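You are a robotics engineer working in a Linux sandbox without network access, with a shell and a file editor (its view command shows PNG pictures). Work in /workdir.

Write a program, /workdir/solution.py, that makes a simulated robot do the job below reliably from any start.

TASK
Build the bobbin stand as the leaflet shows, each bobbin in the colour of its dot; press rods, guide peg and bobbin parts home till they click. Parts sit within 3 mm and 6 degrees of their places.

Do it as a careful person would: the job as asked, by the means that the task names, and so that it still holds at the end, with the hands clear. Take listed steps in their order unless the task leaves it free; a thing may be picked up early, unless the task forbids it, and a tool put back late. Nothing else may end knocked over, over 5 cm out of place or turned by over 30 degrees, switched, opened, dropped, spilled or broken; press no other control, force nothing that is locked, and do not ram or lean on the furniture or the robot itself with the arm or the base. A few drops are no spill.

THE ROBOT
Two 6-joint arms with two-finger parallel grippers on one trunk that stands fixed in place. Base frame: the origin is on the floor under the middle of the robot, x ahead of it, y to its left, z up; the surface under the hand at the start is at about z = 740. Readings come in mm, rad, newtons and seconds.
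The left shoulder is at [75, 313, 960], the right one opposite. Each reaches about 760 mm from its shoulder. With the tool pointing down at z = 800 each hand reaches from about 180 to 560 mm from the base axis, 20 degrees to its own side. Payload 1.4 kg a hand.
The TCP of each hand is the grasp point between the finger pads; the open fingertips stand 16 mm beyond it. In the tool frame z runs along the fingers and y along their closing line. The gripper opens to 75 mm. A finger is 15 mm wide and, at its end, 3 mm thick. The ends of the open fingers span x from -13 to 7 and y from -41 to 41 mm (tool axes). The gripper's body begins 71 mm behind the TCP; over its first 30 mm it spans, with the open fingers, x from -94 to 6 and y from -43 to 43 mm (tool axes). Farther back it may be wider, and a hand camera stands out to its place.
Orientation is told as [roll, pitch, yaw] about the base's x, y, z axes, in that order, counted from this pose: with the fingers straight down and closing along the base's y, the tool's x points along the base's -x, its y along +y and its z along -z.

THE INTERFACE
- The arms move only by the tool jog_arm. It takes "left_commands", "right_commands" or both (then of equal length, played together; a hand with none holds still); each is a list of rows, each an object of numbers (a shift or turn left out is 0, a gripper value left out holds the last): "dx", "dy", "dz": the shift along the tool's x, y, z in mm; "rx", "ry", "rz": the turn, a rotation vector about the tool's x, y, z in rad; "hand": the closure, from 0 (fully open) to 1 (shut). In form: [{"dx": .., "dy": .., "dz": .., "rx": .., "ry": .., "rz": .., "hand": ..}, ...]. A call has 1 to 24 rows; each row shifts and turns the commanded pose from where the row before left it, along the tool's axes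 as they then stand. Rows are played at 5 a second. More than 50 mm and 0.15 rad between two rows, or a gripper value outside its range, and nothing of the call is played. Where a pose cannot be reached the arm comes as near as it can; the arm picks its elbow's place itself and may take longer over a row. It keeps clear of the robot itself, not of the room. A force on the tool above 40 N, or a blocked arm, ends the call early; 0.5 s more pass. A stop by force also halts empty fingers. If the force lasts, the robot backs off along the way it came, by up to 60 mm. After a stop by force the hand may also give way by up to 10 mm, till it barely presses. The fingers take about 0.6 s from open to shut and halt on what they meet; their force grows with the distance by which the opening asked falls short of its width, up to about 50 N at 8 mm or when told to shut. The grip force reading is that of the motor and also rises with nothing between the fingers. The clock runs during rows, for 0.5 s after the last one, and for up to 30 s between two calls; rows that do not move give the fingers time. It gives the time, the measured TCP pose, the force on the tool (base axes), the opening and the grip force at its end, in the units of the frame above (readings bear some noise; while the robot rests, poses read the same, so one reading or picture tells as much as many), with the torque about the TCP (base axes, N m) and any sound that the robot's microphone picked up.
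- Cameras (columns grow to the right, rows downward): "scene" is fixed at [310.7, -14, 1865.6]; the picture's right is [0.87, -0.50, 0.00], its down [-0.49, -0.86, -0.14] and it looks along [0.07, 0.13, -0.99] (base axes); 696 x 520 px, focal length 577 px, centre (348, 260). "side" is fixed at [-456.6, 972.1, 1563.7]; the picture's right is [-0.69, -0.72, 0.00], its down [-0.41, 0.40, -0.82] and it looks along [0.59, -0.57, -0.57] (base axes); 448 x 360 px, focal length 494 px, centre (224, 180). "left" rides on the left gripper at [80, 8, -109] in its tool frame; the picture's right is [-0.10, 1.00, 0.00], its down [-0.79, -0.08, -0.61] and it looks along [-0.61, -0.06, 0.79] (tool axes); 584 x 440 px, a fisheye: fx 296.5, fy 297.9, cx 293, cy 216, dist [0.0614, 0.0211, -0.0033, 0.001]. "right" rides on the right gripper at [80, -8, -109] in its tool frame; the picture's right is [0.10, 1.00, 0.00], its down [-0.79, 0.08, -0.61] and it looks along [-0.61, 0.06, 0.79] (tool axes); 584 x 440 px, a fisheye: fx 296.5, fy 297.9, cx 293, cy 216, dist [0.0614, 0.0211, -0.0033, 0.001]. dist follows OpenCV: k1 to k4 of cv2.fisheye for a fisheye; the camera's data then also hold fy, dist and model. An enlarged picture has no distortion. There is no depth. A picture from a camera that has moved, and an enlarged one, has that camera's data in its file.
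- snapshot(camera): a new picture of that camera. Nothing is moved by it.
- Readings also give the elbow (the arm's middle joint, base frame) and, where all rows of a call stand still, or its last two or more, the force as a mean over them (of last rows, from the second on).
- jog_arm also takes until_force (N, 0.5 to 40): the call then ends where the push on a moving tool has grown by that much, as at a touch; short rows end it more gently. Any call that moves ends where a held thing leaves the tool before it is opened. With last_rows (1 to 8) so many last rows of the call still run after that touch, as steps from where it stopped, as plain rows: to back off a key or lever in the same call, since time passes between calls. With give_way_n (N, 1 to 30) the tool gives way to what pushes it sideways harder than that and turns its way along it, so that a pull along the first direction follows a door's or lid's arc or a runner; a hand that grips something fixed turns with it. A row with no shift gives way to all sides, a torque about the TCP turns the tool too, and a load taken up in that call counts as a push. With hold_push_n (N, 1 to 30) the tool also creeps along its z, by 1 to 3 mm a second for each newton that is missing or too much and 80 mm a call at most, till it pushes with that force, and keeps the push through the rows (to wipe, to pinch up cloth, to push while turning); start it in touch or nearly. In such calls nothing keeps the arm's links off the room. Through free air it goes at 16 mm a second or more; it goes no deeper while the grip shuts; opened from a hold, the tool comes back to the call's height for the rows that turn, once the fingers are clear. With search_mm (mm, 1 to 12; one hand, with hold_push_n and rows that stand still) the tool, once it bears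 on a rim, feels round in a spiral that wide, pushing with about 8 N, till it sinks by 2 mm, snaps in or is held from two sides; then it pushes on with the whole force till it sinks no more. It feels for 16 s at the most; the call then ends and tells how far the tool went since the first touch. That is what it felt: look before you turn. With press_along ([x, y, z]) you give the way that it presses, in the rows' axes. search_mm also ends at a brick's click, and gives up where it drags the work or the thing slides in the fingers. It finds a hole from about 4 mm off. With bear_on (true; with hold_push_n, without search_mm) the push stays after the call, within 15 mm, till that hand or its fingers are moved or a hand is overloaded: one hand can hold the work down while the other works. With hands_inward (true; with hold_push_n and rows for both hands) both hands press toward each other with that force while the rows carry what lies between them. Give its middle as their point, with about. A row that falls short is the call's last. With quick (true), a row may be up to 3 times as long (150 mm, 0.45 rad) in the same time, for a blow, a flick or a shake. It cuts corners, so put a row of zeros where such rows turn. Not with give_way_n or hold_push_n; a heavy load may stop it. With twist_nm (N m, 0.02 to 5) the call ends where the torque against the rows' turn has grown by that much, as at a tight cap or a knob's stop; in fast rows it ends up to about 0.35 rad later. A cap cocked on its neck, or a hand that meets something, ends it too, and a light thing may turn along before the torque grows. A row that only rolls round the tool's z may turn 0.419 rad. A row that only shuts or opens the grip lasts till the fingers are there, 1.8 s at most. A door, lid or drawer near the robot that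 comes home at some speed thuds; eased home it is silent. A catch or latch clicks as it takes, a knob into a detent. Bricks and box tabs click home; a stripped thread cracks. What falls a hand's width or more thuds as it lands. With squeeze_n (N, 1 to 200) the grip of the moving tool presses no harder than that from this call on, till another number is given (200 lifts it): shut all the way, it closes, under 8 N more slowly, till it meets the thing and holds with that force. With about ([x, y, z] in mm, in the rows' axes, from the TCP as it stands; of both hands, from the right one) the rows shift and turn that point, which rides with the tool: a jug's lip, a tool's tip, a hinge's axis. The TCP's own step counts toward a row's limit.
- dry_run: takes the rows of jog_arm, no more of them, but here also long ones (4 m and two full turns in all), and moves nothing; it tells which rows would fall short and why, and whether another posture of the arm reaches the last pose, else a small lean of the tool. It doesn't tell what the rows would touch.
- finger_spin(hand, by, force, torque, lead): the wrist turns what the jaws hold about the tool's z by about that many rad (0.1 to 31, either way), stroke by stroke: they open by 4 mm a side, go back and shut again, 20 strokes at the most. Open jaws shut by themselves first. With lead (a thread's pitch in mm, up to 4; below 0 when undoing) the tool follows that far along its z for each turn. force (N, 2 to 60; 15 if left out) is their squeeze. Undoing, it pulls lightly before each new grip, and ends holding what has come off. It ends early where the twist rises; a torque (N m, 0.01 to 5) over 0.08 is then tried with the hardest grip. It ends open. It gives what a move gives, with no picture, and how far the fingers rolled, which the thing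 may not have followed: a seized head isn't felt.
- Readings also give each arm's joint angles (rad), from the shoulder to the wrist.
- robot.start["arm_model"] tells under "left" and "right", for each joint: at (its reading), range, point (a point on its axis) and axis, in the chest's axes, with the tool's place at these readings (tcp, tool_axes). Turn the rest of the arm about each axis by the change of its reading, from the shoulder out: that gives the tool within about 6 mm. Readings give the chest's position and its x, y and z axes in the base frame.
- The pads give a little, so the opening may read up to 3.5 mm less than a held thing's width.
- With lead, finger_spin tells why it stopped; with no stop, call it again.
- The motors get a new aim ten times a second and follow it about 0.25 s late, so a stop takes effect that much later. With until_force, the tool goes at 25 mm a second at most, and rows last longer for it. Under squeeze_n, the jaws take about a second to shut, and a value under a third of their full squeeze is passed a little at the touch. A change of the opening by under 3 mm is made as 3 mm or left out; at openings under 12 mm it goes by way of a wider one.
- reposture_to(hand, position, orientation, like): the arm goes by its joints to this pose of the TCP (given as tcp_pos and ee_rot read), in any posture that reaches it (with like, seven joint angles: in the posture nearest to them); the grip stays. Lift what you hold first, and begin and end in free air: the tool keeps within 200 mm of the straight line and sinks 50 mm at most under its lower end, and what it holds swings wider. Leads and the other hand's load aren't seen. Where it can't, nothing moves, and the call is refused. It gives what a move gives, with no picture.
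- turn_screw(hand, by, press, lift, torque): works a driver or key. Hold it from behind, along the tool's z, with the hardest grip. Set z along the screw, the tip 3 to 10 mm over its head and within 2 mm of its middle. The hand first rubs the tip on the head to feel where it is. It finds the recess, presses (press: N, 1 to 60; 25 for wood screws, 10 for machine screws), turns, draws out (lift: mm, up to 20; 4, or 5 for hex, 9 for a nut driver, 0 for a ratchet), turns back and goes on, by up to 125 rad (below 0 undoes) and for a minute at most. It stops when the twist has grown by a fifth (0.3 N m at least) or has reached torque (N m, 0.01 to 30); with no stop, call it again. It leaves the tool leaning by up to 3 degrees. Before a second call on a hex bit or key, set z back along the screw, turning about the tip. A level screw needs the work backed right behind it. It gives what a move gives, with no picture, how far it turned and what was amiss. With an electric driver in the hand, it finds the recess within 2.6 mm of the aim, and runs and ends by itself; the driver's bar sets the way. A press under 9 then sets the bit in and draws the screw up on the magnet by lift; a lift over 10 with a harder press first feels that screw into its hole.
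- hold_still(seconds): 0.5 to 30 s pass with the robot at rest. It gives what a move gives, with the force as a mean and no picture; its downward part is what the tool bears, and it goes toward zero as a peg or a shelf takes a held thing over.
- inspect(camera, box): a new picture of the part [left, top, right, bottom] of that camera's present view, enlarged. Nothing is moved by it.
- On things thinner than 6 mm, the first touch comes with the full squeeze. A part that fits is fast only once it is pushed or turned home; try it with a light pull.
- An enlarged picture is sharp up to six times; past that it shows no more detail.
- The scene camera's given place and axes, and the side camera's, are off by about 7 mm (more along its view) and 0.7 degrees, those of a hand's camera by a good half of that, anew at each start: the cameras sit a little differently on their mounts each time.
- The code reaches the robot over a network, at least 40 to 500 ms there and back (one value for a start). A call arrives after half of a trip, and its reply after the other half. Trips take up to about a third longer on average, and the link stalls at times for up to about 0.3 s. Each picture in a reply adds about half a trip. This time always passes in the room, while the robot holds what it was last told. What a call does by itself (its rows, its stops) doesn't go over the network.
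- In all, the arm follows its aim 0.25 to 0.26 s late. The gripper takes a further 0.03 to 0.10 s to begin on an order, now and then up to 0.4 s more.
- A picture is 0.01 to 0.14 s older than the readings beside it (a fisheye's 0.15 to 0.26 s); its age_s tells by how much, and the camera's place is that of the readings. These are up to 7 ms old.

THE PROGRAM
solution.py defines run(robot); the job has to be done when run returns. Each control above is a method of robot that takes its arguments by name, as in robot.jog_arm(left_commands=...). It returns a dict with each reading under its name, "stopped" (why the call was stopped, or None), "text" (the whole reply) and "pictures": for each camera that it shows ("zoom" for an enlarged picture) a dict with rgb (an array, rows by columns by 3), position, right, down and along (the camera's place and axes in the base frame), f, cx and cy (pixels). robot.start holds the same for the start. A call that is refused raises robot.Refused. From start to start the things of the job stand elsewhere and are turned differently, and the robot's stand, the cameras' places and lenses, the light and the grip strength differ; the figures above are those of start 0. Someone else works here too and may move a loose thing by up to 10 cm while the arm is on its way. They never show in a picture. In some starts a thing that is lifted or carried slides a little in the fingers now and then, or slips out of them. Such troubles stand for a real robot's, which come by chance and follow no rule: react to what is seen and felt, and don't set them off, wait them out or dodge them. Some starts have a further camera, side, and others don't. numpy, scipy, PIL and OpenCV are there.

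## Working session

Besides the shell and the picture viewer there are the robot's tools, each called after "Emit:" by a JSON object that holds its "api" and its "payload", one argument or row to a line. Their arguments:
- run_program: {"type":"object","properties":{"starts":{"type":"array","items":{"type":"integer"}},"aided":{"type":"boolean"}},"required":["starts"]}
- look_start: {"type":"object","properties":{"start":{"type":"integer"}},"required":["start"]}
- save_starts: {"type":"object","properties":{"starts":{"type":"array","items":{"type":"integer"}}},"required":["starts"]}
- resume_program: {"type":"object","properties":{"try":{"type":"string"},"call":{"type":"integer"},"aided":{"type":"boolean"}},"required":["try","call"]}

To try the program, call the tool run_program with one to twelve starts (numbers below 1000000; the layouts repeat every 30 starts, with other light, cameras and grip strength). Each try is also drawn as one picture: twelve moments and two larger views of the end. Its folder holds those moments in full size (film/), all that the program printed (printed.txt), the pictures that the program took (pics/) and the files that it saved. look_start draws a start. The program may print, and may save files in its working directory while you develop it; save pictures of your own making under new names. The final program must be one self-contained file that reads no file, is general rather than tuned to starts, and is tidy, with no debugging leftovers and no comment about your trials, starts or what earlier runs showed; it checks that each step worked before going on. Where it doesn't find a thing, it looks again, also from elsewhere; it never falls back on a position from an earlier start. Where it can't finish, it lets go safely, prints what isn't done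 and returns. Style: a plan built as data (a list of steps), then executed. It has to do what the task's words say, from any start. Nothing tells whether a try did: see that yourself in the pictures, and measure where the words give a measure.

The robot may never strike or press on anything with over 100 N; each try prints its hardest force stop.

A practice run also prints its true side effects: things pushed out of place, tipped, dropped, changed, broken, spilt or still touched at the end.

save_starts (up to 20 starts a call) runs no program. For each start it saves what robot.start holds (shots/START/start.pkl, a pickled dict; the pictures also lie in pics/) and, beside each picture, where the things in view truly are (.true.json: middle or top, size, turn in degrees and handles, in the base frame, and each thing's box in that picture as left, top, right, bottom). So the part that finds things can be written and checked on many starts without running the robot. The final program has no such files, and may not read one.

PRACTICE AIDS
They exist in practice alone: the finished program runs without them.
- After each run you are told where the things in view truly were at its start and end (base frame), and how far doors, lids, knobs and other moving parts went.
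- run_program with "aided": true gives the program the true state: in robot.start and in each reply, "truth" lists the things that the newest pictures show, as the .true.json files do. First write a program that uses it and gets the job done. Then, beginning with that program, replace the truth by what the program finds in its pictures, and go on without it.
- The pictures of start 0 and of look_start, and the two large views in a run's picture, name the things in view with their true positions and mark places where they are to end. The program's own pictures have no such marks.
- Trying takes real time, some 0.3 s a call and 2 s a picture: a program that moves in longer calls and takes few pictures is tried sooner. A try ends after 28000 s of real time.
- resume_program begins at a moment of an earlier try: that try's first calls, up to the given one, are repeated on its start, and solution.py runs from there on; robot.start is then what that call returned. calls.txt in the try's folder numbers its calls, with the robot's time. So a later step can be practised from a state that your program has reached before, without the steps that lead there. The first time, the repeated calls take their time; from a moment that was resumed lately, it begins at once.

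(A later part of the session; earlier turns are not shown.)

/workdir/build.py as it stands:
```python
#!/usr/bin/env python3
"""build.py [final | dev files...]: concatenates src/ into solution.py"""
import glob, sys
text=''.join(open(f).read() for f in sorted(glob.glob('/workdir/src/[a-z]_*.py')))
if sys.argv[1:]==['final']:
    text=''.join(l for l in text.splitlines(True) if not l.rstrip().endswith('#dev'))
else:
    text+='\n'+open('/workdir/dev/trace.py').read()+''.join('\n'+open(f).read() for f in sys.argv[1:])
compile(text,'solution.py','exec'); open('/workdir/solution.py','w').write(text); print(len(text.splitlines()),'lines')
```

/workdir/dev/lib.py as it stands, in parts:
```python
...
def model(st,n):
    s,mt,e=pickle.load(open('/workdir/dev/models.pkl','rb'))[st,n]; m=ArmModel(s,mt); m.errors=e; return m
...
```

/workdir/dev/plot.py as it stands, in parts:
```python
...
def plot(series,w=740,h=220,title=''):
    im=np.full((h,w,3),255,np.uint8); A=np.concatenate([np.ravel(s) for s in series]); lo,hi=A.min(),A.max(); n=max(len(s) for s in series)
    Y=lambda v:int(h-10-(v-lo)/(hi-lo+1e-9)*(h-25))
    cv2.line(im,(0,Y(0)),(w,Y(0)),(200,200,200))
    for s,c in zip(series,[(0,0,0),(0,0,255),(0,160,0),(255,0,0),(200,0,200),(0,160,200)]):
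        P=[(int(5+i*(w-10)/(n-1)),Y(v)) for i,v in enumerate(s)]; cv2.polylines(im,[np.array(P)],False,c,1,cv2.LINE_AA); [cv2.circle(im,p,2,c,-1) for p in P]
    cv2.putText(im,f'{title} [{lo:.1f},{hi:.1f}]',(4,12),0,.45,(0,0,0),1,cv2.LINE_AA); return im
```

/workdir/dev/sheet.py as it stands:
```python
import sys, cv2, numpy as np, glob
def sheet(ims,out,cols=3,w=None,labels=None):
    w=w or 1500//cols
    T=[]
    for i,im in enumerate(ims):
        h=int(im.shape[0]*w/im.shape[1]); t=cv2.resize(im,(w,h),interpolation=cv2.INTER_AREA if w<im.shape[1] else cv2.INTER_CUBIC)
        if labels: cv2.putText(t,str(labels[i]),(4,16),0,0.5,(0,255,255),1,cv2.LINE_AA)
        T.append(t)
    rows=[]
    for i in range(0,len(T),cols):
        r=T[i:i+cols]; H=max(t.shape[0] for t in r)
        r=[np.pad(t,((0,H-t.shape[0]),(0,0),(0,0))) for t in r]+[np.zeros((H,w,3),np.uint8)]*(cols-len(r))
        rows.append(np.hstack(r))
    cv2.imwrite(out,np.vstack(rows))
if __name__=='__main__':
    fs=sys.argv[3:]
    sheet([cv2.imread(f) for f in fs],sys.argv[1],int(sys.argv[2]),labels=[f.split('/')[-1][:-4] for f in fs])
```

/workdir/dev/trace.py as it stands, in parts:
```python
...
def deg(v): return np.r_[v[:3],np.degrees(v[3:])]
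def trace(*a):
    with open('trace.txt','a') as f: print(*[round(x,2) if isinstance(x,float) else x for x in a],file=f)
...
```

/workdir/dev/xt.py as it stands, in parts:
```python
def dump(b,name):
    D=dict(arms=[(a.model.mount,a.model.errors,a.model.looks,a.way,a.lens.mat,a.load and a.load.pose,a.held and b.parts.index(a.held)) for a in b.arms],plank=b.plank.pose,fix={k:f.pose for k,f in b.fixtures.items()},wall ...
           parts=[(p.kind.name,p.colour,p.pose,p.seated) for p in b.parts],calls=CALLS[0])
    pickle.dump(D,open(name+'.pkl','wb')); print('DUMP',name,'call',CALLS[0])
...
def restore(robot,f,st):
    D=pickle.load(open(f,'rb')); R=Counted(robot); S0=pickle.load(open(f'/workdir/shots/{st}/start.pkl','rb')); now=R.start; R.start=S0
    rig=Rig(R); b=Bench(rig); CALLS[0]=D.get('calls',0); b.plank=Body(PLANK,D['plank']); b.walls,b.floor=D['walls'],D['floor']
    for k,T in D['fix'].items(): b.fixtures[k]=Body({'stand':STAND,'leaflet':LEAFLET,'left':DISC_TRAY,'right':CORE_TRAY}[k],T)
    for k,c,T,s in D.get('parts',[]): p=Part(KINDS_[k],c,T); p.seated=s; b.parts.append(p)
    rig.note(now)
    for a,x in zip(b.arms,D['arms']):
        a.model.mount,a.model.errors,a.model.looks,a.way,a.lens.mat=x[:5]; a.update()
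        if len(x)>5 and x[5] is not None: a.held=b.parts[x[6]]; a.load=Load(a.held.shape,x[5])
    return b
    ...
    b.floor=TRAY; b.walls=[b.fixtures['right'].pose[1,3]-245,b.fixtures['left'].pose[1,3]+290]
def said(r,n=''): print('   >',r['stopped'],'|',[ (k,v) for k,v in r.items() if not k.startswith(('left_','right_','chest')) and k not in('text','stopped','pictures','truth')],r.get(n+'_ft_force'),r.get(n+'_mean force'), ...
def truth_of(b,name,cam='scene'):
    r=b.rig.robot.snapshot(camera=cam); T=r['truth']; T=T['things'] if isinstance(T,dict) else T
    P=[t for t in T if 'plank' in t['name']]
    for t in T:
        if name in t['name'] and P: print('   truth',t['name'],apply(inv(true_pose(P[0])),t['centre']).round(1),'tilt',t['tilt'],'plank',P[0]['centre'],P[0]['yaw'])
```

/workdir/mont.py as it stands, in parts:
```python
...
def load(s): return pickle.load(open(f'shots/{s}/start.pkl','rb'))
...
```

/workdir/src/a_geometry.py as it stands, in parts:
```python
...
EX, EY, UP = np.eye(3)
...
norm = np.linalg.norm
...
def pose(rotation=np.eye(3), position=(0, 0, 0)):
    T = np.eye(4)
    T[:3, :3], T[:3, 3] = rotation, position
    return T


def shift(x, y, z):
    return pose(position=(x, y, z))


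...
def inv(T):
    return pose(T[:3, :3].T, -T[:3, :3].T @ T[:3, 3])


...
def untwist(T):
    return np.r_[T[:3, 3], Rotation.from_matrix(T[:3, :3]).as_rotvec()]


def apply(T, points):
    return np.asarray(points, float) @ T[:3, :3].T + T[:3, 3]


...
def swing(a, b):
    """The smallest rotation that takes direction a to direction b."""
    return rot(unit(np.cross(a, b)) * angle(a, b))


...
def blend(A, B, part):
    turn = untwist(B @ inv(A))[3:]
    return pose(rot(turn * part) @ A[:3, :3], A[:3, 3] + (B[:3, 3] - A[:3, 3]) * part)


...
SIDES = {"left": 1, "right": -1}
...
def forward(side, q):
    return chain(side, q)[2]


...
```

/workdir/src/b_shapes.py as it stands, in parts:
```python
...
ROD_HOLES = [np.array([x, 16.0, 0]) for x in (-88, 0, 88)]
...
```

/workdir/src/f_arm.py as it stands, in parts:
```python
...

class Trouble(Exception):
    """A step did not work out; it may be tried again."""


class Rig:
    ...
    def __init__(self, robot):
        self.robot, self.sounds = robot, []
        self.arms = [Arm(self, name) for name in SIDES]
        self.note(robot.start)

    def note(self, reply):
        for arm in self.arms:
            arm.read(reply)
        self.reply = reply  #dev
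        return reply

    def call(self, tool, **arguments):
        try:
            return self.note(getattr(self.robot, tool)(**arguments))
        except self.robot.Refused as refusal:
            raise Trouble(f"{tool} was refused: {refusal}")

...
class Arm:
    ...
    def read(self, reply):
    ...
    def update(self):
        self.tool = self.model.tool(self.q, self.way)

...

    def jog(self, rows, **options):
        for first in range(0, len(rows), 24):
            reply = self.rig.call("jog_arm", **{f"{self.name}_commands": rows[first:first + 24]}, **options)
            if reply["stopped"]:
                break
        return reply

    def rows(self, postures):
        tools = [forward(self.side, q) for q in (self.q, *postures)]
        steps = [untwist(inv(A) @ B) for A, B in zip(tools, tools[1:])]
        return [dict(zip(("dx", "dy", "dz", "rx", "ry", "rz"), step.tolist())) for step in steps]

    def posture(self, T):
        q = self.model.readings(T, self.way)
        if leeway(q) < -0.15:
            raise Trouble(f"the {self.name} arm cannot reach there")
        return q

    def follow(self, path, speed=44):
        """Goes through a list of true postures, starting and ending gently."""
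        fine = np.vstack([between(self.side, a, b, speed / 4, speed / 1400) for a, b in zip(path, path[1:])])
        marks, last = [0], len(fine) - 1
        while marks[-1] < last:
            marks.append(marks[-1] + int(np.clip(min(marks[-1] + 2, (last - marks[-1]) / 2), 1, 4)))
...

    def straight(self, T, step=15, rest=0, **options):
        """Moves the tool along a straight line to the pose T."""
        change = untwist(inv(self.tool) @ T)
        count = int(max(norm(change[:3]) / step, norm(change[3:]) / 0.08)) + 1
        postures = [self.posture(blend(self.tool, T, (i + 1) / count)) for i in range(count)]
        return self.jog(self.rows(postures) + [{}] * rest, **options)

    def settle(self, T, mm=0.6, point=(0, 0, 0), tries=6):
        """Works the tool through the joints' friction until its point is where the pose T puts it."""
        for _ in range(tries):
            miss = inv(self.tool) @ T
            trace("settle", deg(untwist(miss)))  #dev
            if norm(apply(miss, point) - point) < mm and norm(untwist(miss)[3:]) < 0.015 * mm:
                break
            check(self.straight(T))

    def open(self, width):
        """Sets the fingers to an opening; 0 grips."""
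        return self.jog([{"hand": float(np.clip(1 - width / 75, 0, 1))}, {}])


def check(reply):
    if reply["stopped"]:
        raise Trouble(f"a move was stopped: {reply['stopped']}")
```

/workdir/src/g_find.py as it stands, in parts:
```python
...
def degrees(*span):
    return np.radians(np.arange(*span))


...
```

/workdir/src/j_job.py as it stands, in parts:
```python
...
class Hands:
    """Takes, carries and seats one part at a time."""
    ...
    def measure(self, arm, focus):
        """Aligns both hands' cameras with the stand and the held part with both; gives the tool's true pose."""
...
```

View /workdir/pics/a.png

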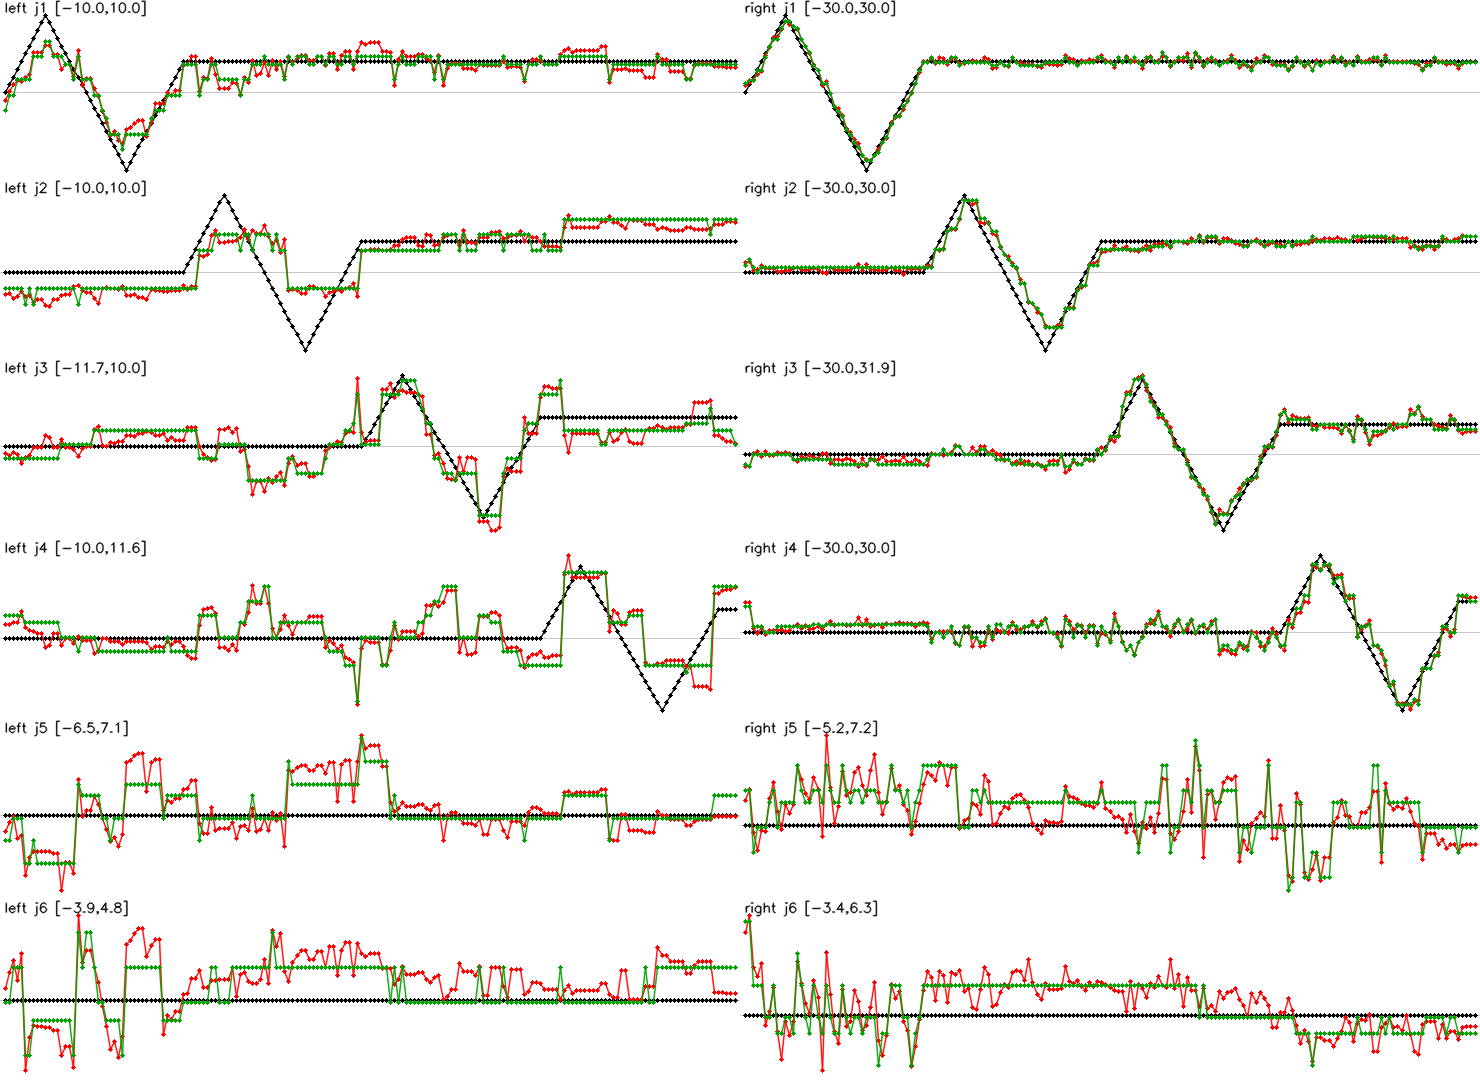

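```bash
cd /workdir && cat > dev/t24.py <<'E'
exec(open('dev/lib.py').read()); from plot import plot
L=pickle.load(open('runs/011_start0/log.pkl','rb')); ims=[]
E={}
for n,s in SIDES.items():
    E[n]=np.array([np.r_[forward(s,l[n][1])[:3,3]-forward(s,l[n][0])[:3,3],1000*untwist(forward(s,l[n][1])@inv(forward(s,l[n][0])))[3:]] for l in L])
for j in range(6):
  for n in SIDES: ims.append(plot([E[n][:,j]],title=f'{n} {"x y z rx ry rz".split()[j]}',h=150))
for n in SIDES: ims.append(plot(list(np.array([l[n][3] for l in L]).T),title='force',h=150))
sheet(ims,'pics/a.png',2,740)
for l,p in list(zip(L[1:],L))[44:76]: print(l['left'][2],l['left'][4],round(l['left'][5]-p['left'][5],1))
E
python3 dev/t24.py
```

```text
[479.7, 248.9, 960.2] [0.126, 0.129, 0.0, 1.88, 0.431, 1.587, 0.017] 0.8
[479.7, 248.5, 960.1] [0.126, 0.129, 0.0, 1.88, 0.431, 1.587, 0.017] 0.8
[479.7, 248.5, 960.1] [0.126, 0.129, 0.0, 1.88, 0.431, 1.587, 0.017] 0.8
[479.6, 249.8, 958.9] [0.122, 0.134, 0.0, 1.876, 0.436, 1.583, 0.017] 1.0
[479.3, 249.0, 959.1] [0.124, 0.134, 0.0, 1.876, 0.436, 1.585, 0.017] 0.8
[479.4, 249.0, 959.1] [0.124, 0.134, 0.0, 1.876, 0.436, 1.585, 0.017] 0.9
[479.4, 248.3, 958.3] [0.126, 0.134, 0.0, 1.876, 0.436, 1.585, 0.019] 0.8
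[479.6, 248.8, 958.1] [0.126, 0.136, 0.0, 1.876, 0.436, 1.585, 0.019] 0.8
[479.6, 249.6, 957.7] [0.124, 0.136, 0.0, 1.878, 0.433, 1.585, 0.017] 0.8
[479.6, 249.6, 957.7] [0.124, 0.136, 0.0, 1.878, 0.433, 1.585, 0.017] 0.7
[479.6, 249.6, 957.6] [0.124, 0.136, 0.0, 1.878, 0.433, 1.585, 0.017] 0.8
[479.6, 249.3, 957.8] [0.124, 0.136, 0.0, 1.878, 0.433, 1.585, 0.019] 0.8
[479.6, 249.2, 957.6] [0.124, 0.136, 0.0, 1.878, 0.433, 1.585, 0.019] 0.8
[479.7, 249.9, 958.2] [0.122, 0.134, 0.0, 1.878, 0.435, 1.585, 0.019] 0.8
[479.6, 249.0, 957.7] [0.124, 0.136, 0.0, 1.878, 0.435, 1.585, 0.019] 0.8
[479.9, 249.2, 958.9] [0.124, 0.136, 0.0, 1.873, 0.438, 1.585, 0.019] 0.8
[480.0, 248.3, 959.4] [0.126, 0.134, 0.0, 1.873, 0.438, 1.587, 0.019] 0.8
[480.1, 248.8, 959.2] [0.126, 0.136, 0.0, 1.873, 0.438, 1.585, 0.019] 0.8
[480.1, 248.7, 959.2] [0.126, 0.136, 0.0, 1.873, 0.438, 1.585, 0.019] 0.8
[479.9, 248.2, 959.0] [0.127, 0.136, 0.0, 1.873, 0.44, 1.585, 0.019] 0.8
[480.0, 248.8, 959.2] [0.126, 0.136, 0.0, 1.873, 0.44, 1.585, 0.019] 0.8
[480.8, 248.0, 960.2] [0.126, 0.134, 0.0, 1.873, 0.433, 1.585, 0.021] 0.8
[480.9, 248.4, 959.9] [0.126, 0.136, 0.0, 1.873, 0.433, 1.585, 0.019] 0.8
[480.5, 248.1, 960.2] [0.126, 0.134, 0.0, 1.873, 0.435, 1.585, 0.019] 0.8
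[480.6, 248.5, 959.9] [0.124, 0.134, 0.0, 1.873, 0.435, 1.585, 0.019] 0.8
[480.1, 248.7, 961.6] [0.127, 0.129, 0.0, 1.876, 0.435, 1.59, 0.019] 1.0
[480.1, 248.9, 961.3] [0.126, 0.129, 0.0, 1.876, 0.435, 1.588, 0.019] 0.8
[480.1, 248.7, 961.7] [0.127, 0.129, 0.0, 1.874, 0.435, 1.588, 0.019] 0.8
[480.0, 248.6, 961.7] [0.127, 0.129, 0.0, 1.874, 0.435, 1.588, 0.019] 0.8
[480.0, 248.6, 961.7] [0.127, 0.129, 0.0, 1.874, 0.435, 1.588, 0.019] 0.8
[480.3, 248.8, 961.9] [0.126, 0.129, 0.0, 1.874, 0.435, 1.588, 0.019] 0.8
[480.3, 248.8, 961.9] [0.126, 0.129, 0.0, 1.874, 0.435, 1.588, 0.019] 0.8
```

View /workdir/pics/a.png

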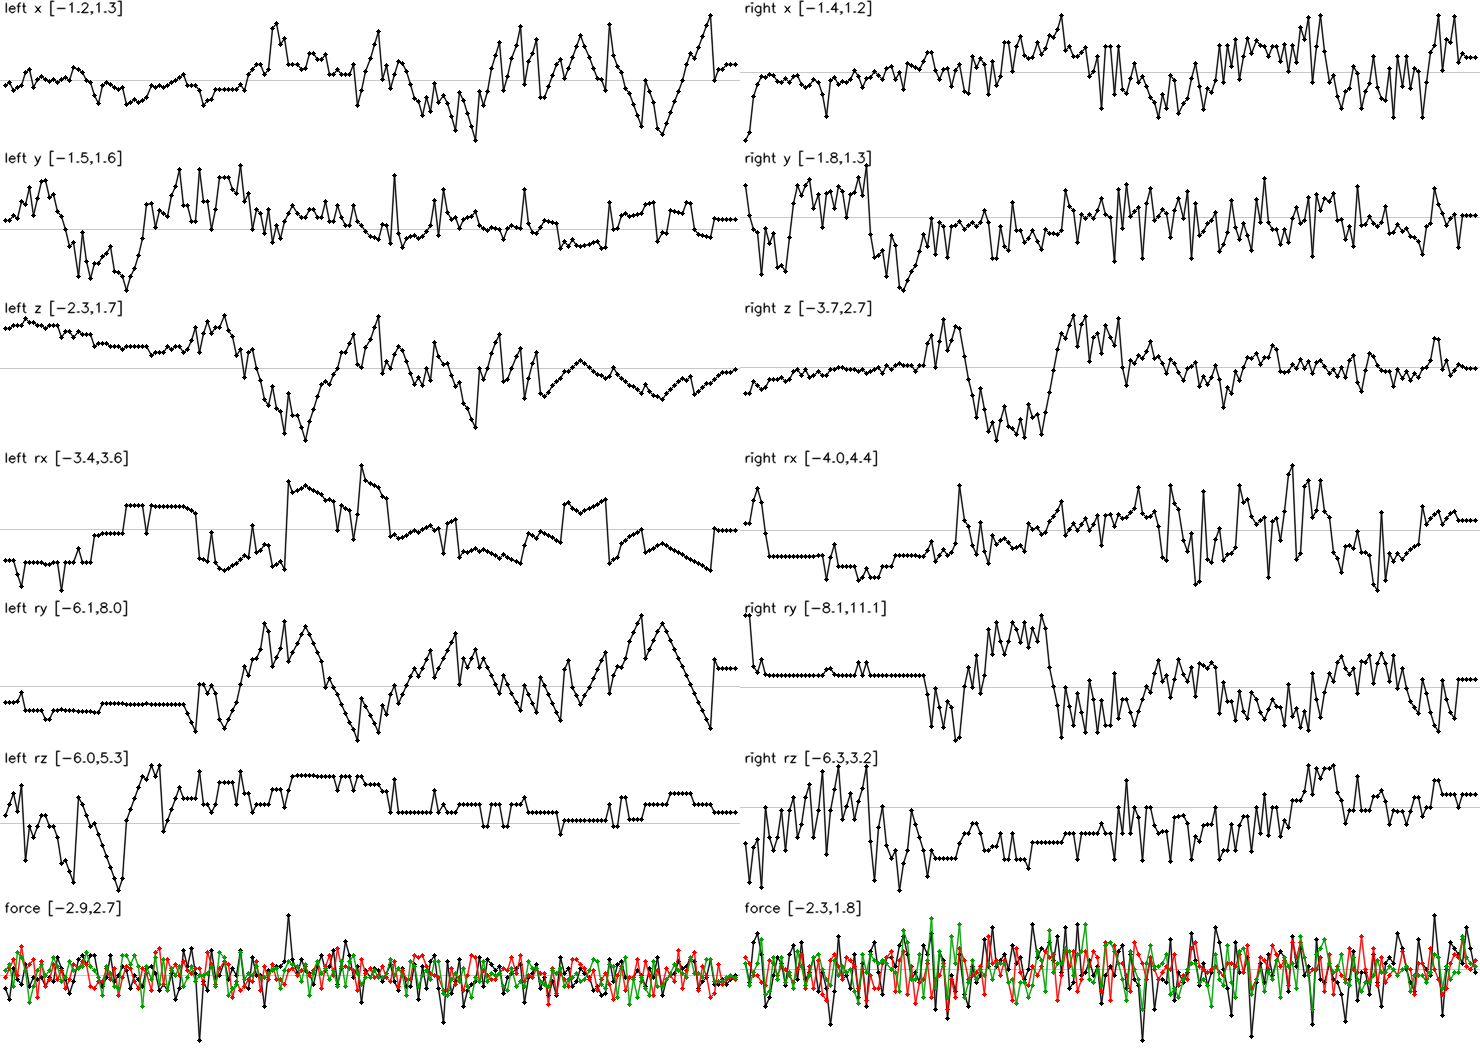

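```bash
cd /workdir && cat > dev/t25.py <<'E'
exec(open('dev/lib.py').read())
for B in (np.zeros(6),np.array([2,5.3,2.8,2.2,2.8,2.6])*1e-3,np.array([1.5,4,2,1.5,1.5,1.5])*1e-3):
  print(B)
  for st in (1,4,9,10):
    L=pickle.load(open(f'runs/007_start{st}/log.pkl','rb')); out=[]
    for n,s in SIDES.items():
        R=[l for l in L if l[0]==n]; C=np.array([l[2] for l in R]); M=np.array([l[3] for l in R]); E=[]
        for i in range(1,len(R)):
            if np.abs(C[i]-C[i-1]).max()<1e-6 or R[i][6]: continue
            P=forward(s,C[i]-B*np.clip((C[i]-M[i-1])/.006,-1,1)); Q=forward(s,M[i]); E.append(np.r_[Q[:3,3]-P[:3,3],1000*untwist(Q@inv(P))[3:]])
        E=np.array(E); out.append(f'{E.mean(0)[:3]} sd {E.std(0)}')
    print(st,*out)
E
python3 dev/t25.py
```

```text
[0. 0. 0. 0. 0. 0.]
1 [-0.36 -0.17 -0.36] sd [1.03 0.96 2.   3.41 6.43 2.85] [-0.03 -0.17 -0.55] sd [0.89 0.79 2.26 3.23 6.07 3.63]
4 [-0.08  0.02 -1.2 ] sd [1.08 1.09 1.97 2.72 5.13 2.96] [ 0.29 -0.38 -0.14] sd [1.74 1.18 2.17 3.77 7.12 3.52]
9 [ 0.06 -0.39 -0.26] sd [0.91 1.1  1.77 4.14 5.44 3.48] [-0.61  0.06 -0.7 ] sd [0.96 0.95 2.11 3.42 5.91 3.64]
10 [-0.59  0.15 -0.45] sd [1.02 1.16 1.92 4.15 5.29 3.24] [-0.65  0.24 -0.93] sd [1.08 0.94 2.37 3.49 6.05 3.41]
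[0.   0.01 0.   0.   0.   0.  ]
1 [-0.26 -0.18 -0.18] sd [0.71 0.55 0.81 2.23 3.61 2.37] [-0.06 -0.03 -0.3 ] sd [0.65 0.6  0.76 2.22 3.04 2.2 ]
4 [ 0.01 -0.03 -0.91] sd [0.78 0.85 1.1  1.94 3.13 2.17] [ 0.27 -0.17  0.11] sd [1.35 0.87 0.95 2.28 4.41 2.15]
9 [ 0.12 -0.39 -0.1 ] sd [0.69 0.62 0.91 2.57 2.43 2.5 ] [-0.56  0.19 -0.4 ] sd [0.71 0.75 0.96 2.17 3.89 2.37]
10 [-0.44  0.13 -0.25] sd [0.77 0.69 0.9  2.17 2.96 2.18] [-0.64  0.35 -0.59] sd [0.7  0.75 0.94 2.08 2.81 2.15]
[0. 0. 0. 0. 0. 0.]
1 [-0.28 -0.17 -0.23] sd [0.71 0.56 0.94 2.33 3.71 2.26] [-0.05 -0.05 -0.36] sd [0.62 0.57 0.88 2.2  2.98 2.43]
4 [-0.01 -0.   -0.98] sd [0.79 0.82 1.14 1.73 2.86 2.25] [ 0.27 -0.2   0.04] sd [1.43 0.92 1.04 2.71 4.67 2.34]
9 [ 0.1  -0.38 -0.14] sd [0.66 0.69 0.91 2.98 2.56 2.64] [-0.58  0.18 -0.48] sd [0.7  0.75 0.97 2.39 3.7  2.62]
10 [-0.49  0.14 -0.31] sd [0.74 0.74 0.93 2.71 2.67 2.32] [-0.65  0.34 -0.67] sd [0.75 0.76 1.12 2.41 3.04 2.4 ]
```

```bash
cd /workdir
python3 - <<'E'
p='/workdir/src/f_arm.py'; s=open(p).read()
a=s.index('    def jog(self'); b=s.index('    def posture(self')
s=s[:a]+'''    def jog(self, rows, **options):
        """Plays rows; after a stop the robot aims at where the tool then is."""
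        for first in range(0, len(rows), 24):
            reply = self.rig.call("jog_arm", **{f"{self.name}_commands": rows[first:first + 24]}, **options)
            if reply["stopped"] or any("reach" in key for key in reply) or "hold_push_n" in options:
                self.forget_aim()
                break
        return reply

    def forget_aim(self):
        self.aim, self.wish, self.lead, self.trim = forward(self.side, self.q), self.q, np.zeros(6), np.zeros(6)

    def rows(self, postures):
        """Rows through the postures, in which each joint's aim leads by as much as its friction holds it back."""
        rows = []
        for q in np.array(postures) + self.trim:
            self.lead = np.clip(self.lead + 1.5 * (q - self.wish), -FRICTION, FRICTION)
            aim = forward(self.side, q + self.lead)
            rows.append(dict(zip(("dx", "dy", "dz", "rx", "ry", "rz"), untwist(inv(self.aim) @ aim).tolist())))
            self.aim, self.wish = aim, q
        return rows

'''+s[b:]
a=s.index('    def straight(self'); b=s.index('    def open(self')
s=s[:a]+'''    def straight(self, T, step=15, rest=0, **options):
        """Moves the tool along a straight line to the pose T."""
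        start = self.model.tool(self.wish - self.trim, self.way)
        change = untwist(inv(start) @ T)
        count = int(max(norm(change[:3]) / step, norm(change[3:]) / 0.08)) + 1
        postures = [self.posture(blend(start, T, (i + 1) / count)) for i in range(count)]
        return self.jog(self.rows(postures) + [{}] * rest, **options)

    def settle(self, T, mm=1.0, point=(0, 0, 0), tries=6):
        """Goes to the pose T and corrects the aim until a point that rides with the tool is in place."""
        for _ in range(tries):
            check(self.straight(T))
            miss = inv(self.tool) @ T
            trace("settle", deg(untwist(miss)), apply(miss, point) - point)  #dev
            if norm(apply(miss, point) - point) < mm and norm(untwist(miss)[3:]) < 0.015 * mm:
                break
            self.trim = np.clip(self.trim + 0.4 * (self.posture(T) - self.q), -0.02, 0.02)

'''+s[b:]
s=s.replace('''        self.note(robot.start)
''','''        self.note(robot.start)
        for arm in self.arms:
            arm.forget_aim()
''')
s=s.replace('''class Trouble''','''FRICTION = np.array([1.8, 5.0, 2.5, 2.0, 2.2, 2.2]) / 1000


class Trouble''')
open(p,'w').write(s)
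p='/workdir/dev/xt.py'; s=open(p).read()
s=s.replace("a.update()\n","a.update(); a.forget_aim()\n")
s=s.replace("if not k.startswith(('left_','right_','chest'))","if not k.startswith(('left_','right_','chest','left j','right j'))")
s=s.replace("if name in t['name'] and P:","if name in t['name'] and P and norm(np.subtract(t['centre'],P[0]['centre'])[:2])<150:")
open(p,'w').write(s)
E
cat > dev/x2.py <<'E'
def upright(T,seat):
    return pose(swing(T[:3,2]*np.sign(T[2,2]),UP)@T[:3,:3],seat)
def run(robot):
    b=restore(robot,'/workdir/runs/010_start0/over.pkl',0); H=Hands(b); arm=b.arms[0]; part=arm.held
    seat=b.plank.pose@shift(*(ROD_HOLES[1]-24*UP)); hole=apply(b.plank.pose,ROD_HOLES[1]); focus=hole+np.array([[-15,-15,-5],[15,15,110]])
    def meas():
        tool=H.measure(arm,focus); print('  part',part.pose[:3,3]-hole,np.degrees(part.pose[:2,2]),round(part.match,2)); return arm.tool@inv(tool)
    X=meas(); G=lambda h: X@upright(part.pose,hole+h*UP)@inv(arm.load.pose); tip=lambda: apply(inv(X)@arm.tool,arm.load.pose[:3,3])-hole
    arm.settle(G(2),0.8,arm.load.pose[:3,3])
    for h in (1,0,-1,-2,-3,-4,-6,-8,-11,-14):
        r=arm.straight(G(h),3); print(h,tip(),arm.force)
        if h==-4 and tip()[2]>-1.5: return
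    meas(); dump(b,'in')
    for h in (-17,-20,-23,-26,-29,-32):
        r=arm.straight(G(h),3,rest=2); print(h,tip(),end=''); said(r,'left')
    meas(); truth_of(b,'rod','right')
    for F in (10,20,28):
        r=arm.jog([{}]*12,hold_push_n=F,press_along=(arm.tool[:3,:3].T@-UP).tolist()); print(F,tip(),end=''); said(r,'left'); meas(); truth_of(b,'rod','right')
    print(r['text'])
E
./build.py dev/xt.py dev/x2.py
```

```text
1353 lines
```

Emit:
{"api": "resume_program", "payload": {
  "try": "010_start0",
  "call": 97,
  "aided": true
}}

```text
start 0: the program ran to its end; ended at 169 s after 51 calls; force stops 0; side effects: kate rod is still touched; picture: runs/012_start0/film.png
truly, at the start (base frame, mm): bobbin stand plank middle [374.0, 146.0, 755.0], turned -52.0 degrees; orange bobbin whorl middle [218.0, 581.0, 760.0], turned -97.0 degrees; teal bobbin whorl middle [452.0, 365.0, 760.0], turned 131.0 degrees; purple bobbin whorl middle [293.0, 523.0, 760.0], turned 179.0 degrees; beech top rail middle [327.0, -198.0, 756.0], turned -79.0 degrees; white guide peg middle [246.0, -190.0, 755.0], turned -118.0 degrees; steel bobbin rod middle [452.0, -105.0, 820.0], turned -93.0 degrees; orange bobbin core middle [209.0, -136.0, 763.0], turned -130.0 degrees; orange bobbin end middle [374.0, 483.0, 761.0], turned -168.0 degrees; steel bobbin rod middle [450.0, -155.0, 820.0], turned -93.0 degrees; teal bobbin core middle [395.0, -145.0, 763.0], turned -146.0 degrees; teal bobbin end middle [417.0, 582.0, 761.0], turned -177.0 degrees; steel bobbin rod middle [447.0, -205.0, 820.0], turned -93.0 degrees; purple bobbin core middle [235.0, -80.0, 763.0], turned -91.0 degrees; purple bobbin end middle [343.0, 375.0, 761.0], turned -180.0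 degrees; bobbin end tray middle [348.0, 483.0, 748.0], turned -97.0 degrees
truly, at the end (base frame, mm): bobbin stand plank middle [374.0, 146.0, 755.0], turned -52.0 degrees; orange bobbin whorl middle [218.0, 581.0, 760.0], turned -97.0 degrees; teal bobbin whorl middle [452.0, 365.0, 760.0], turned 131.0 degrees; purple bobbin whorl middle [293.0, 523.0, 760.0], turned 179.0 degrees; beech top rail middle [327.0, -198.0, 756.0], turned -79.0 degrees; white guide peg middle [246.0, -190.0, 755.0], turned -118.0 degrees; steel bobbin rod middle [387.0, 156.0, 826.0], turned -22.0 degrees; orange bobbin core middle [209.0, -136.0, 763.0], turned -130.0 degrees; orange bobbin end middle [374.0, 483.0, 761.0], turned -168.0 degrees; steel bobbin rod middle [450.0, -155.0, 820.0], turned -93.0 degrees; teal bobbin core middle [395.0, -145.0, 763.0], turned -146.0 degrees; teal bobbin end middle [417.0, 582.0, 761.0], turned -177.0 degrees; steel bobbin rod middle [447.0, -205.0, 820.0], turned -93.0 degrees; purple bobbin core middle [235.0, -80.0, 763.0], turned -91.0 degrees; purple bobbin end middle [343.0, 375.0, 761.0], turned -180.0 degrees; bobbin core tray middle [328.0, -178.0, 755.0], turned -93.0 degrees
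8 -6.1 ] [ 1.  -0.9 -0.2]
-8 [ 0.04 -0.03 -7.46] [ 1.   0.  -0.1]
-11 [  0.09   0.01 -11.02] [-0.5 -0.2 -0.4]
-14 [  0.13   0.24 -14.51] [-0.7  0.4 -0.6]
  part [  0.3   -0.33 -13.85] [-0.05  0.18] 0.98
DUMP in call 119
-17 [  0.35   0.66 -16.79]   > None | [('time', 150.2)] [-0.2, 0.2, 1.2] [-0.7, 0.48, 0.36] 7.0
-20 [  0.32   0.59 -16.99]   > None | [('time', 151.5)] [-0.5, 0.8, 2.3] [-0.44, 0.13, 2.36] 7.0
-23 [  0.46   0.8  -17.16]   > None | [('time', 152.9)] [-2.2, 0.0, 4.8] [-2.49, 0.91, 5.87] 7.0
-26 [  0.58   0.72 -17.47]   > None | [('time', 154.4)] [-3.3, 1.1, 7.7] [-3.72, 0.91, 7.55] 7.0
-29 [  0.13   0.42 -18.65]   > None | [('time', 155.6), ('heard', 'snap')] [-6.1, 1.8, 9.2] [-5.19, 2.32, 9.61] 7.0
-32 [  0.21   0.45 -18.96]   > None | [('time', 156.8)] [-5.8, 1.9, 11.9] [-6.0, 2.4, 12.58] 7.0
  part [  0.25  -0.02 -17.58] [-0.16 -0.16] 0.97
   truth steel bobbin rod [ 0.1 16.4 56. ] tilt 0 plank [374.0, 146.0, 755.0] -52.0
10 [ -0.04   0.07 -18.81]   > None | [('time', 160.6)] [-5.7, 2.4, 11.5] [-5.29, 2.08, 10.39] 7.0
  part [  0.28  -0.03 -17.54] [-0.21 -0.16] 0.97
   truth steel bobbin rod [ 0.1 16.4 56. ] tilt 0 plank [374.0, 146.0, 755.0] -52.0
20 [  0.33   0.55 -19.75]   > None | [('time', 164.3)] [-9.8, 2.8, 19.8] [-8.37, 3.15, 18.5] 7.0
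  part [  0.37   0.06 -17.54] [-0.27 -0.18] 0.96
   truth steel bobbin rod [ 0.1 16.4 56. ] tilt 0 plank [374.0, 146.0, 755.0] -52.0
28 [  1.07   1.89 -20.99]   > None | [('time', 168.2)] [-13.7, 4.2, 26.4] [-12.75, 4.11, 26.12] 7.0
  part [  0.25  -0.01 -17.51] [-0.11 -0.15] 0.98
   truth steel bobbin rod [ 0.1 16.4 56. ] tilt 0 plank [374.0, 146.0, 755.0] -52.0
time: 168.2
left_tcp_pos: [382.3, 146.6, 835.3]
left_ee_rot: [-0.061, -0.655, 0.351]
left_ft_force: [-13.7, 4.2, 26.4]
left_mean force: [-12.75, 4.11, 26.12]
left_wrist_torque: [-0.45, 0.15, -0.04]
left_grip_width: 7.0
left_finger_force: 50.1
left_joint angles: [0.576, 0.213, 0.0, 2.278, 0.169, 2.037, 0.791]
left_elbow: [124.0, 259.2, 1218.0]
right_tcp_pos: [306.7, -299.9, 1011.9]
right_ee_rot: [0.008, -0.485, 0.008]
right_ft_force: [0.5, 0.6, 0.1]
right_mean force: [0.12, 0.02, -0.06]
right_wrist_torque: [-0.02, 0.01, 0.0]
right_grip_width: 75.0
right_finger_force: 0.0
right_joint angles: [-0.007, -0.37, 0.0, 2.026, 1.0, 1.555, -0.014]
right_elbow: [-15.2, -299.0, 1205.9]
left joints allow a turn about the tool's z of: [2.967, -1.222]
chest position: [-0.9, -0.0, 959.9]
chest axes: [[1.0, 0.0, 0.0007], [0.0, 1.0, 0.0], [-0.0007, 0.0, 1.0]]
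```

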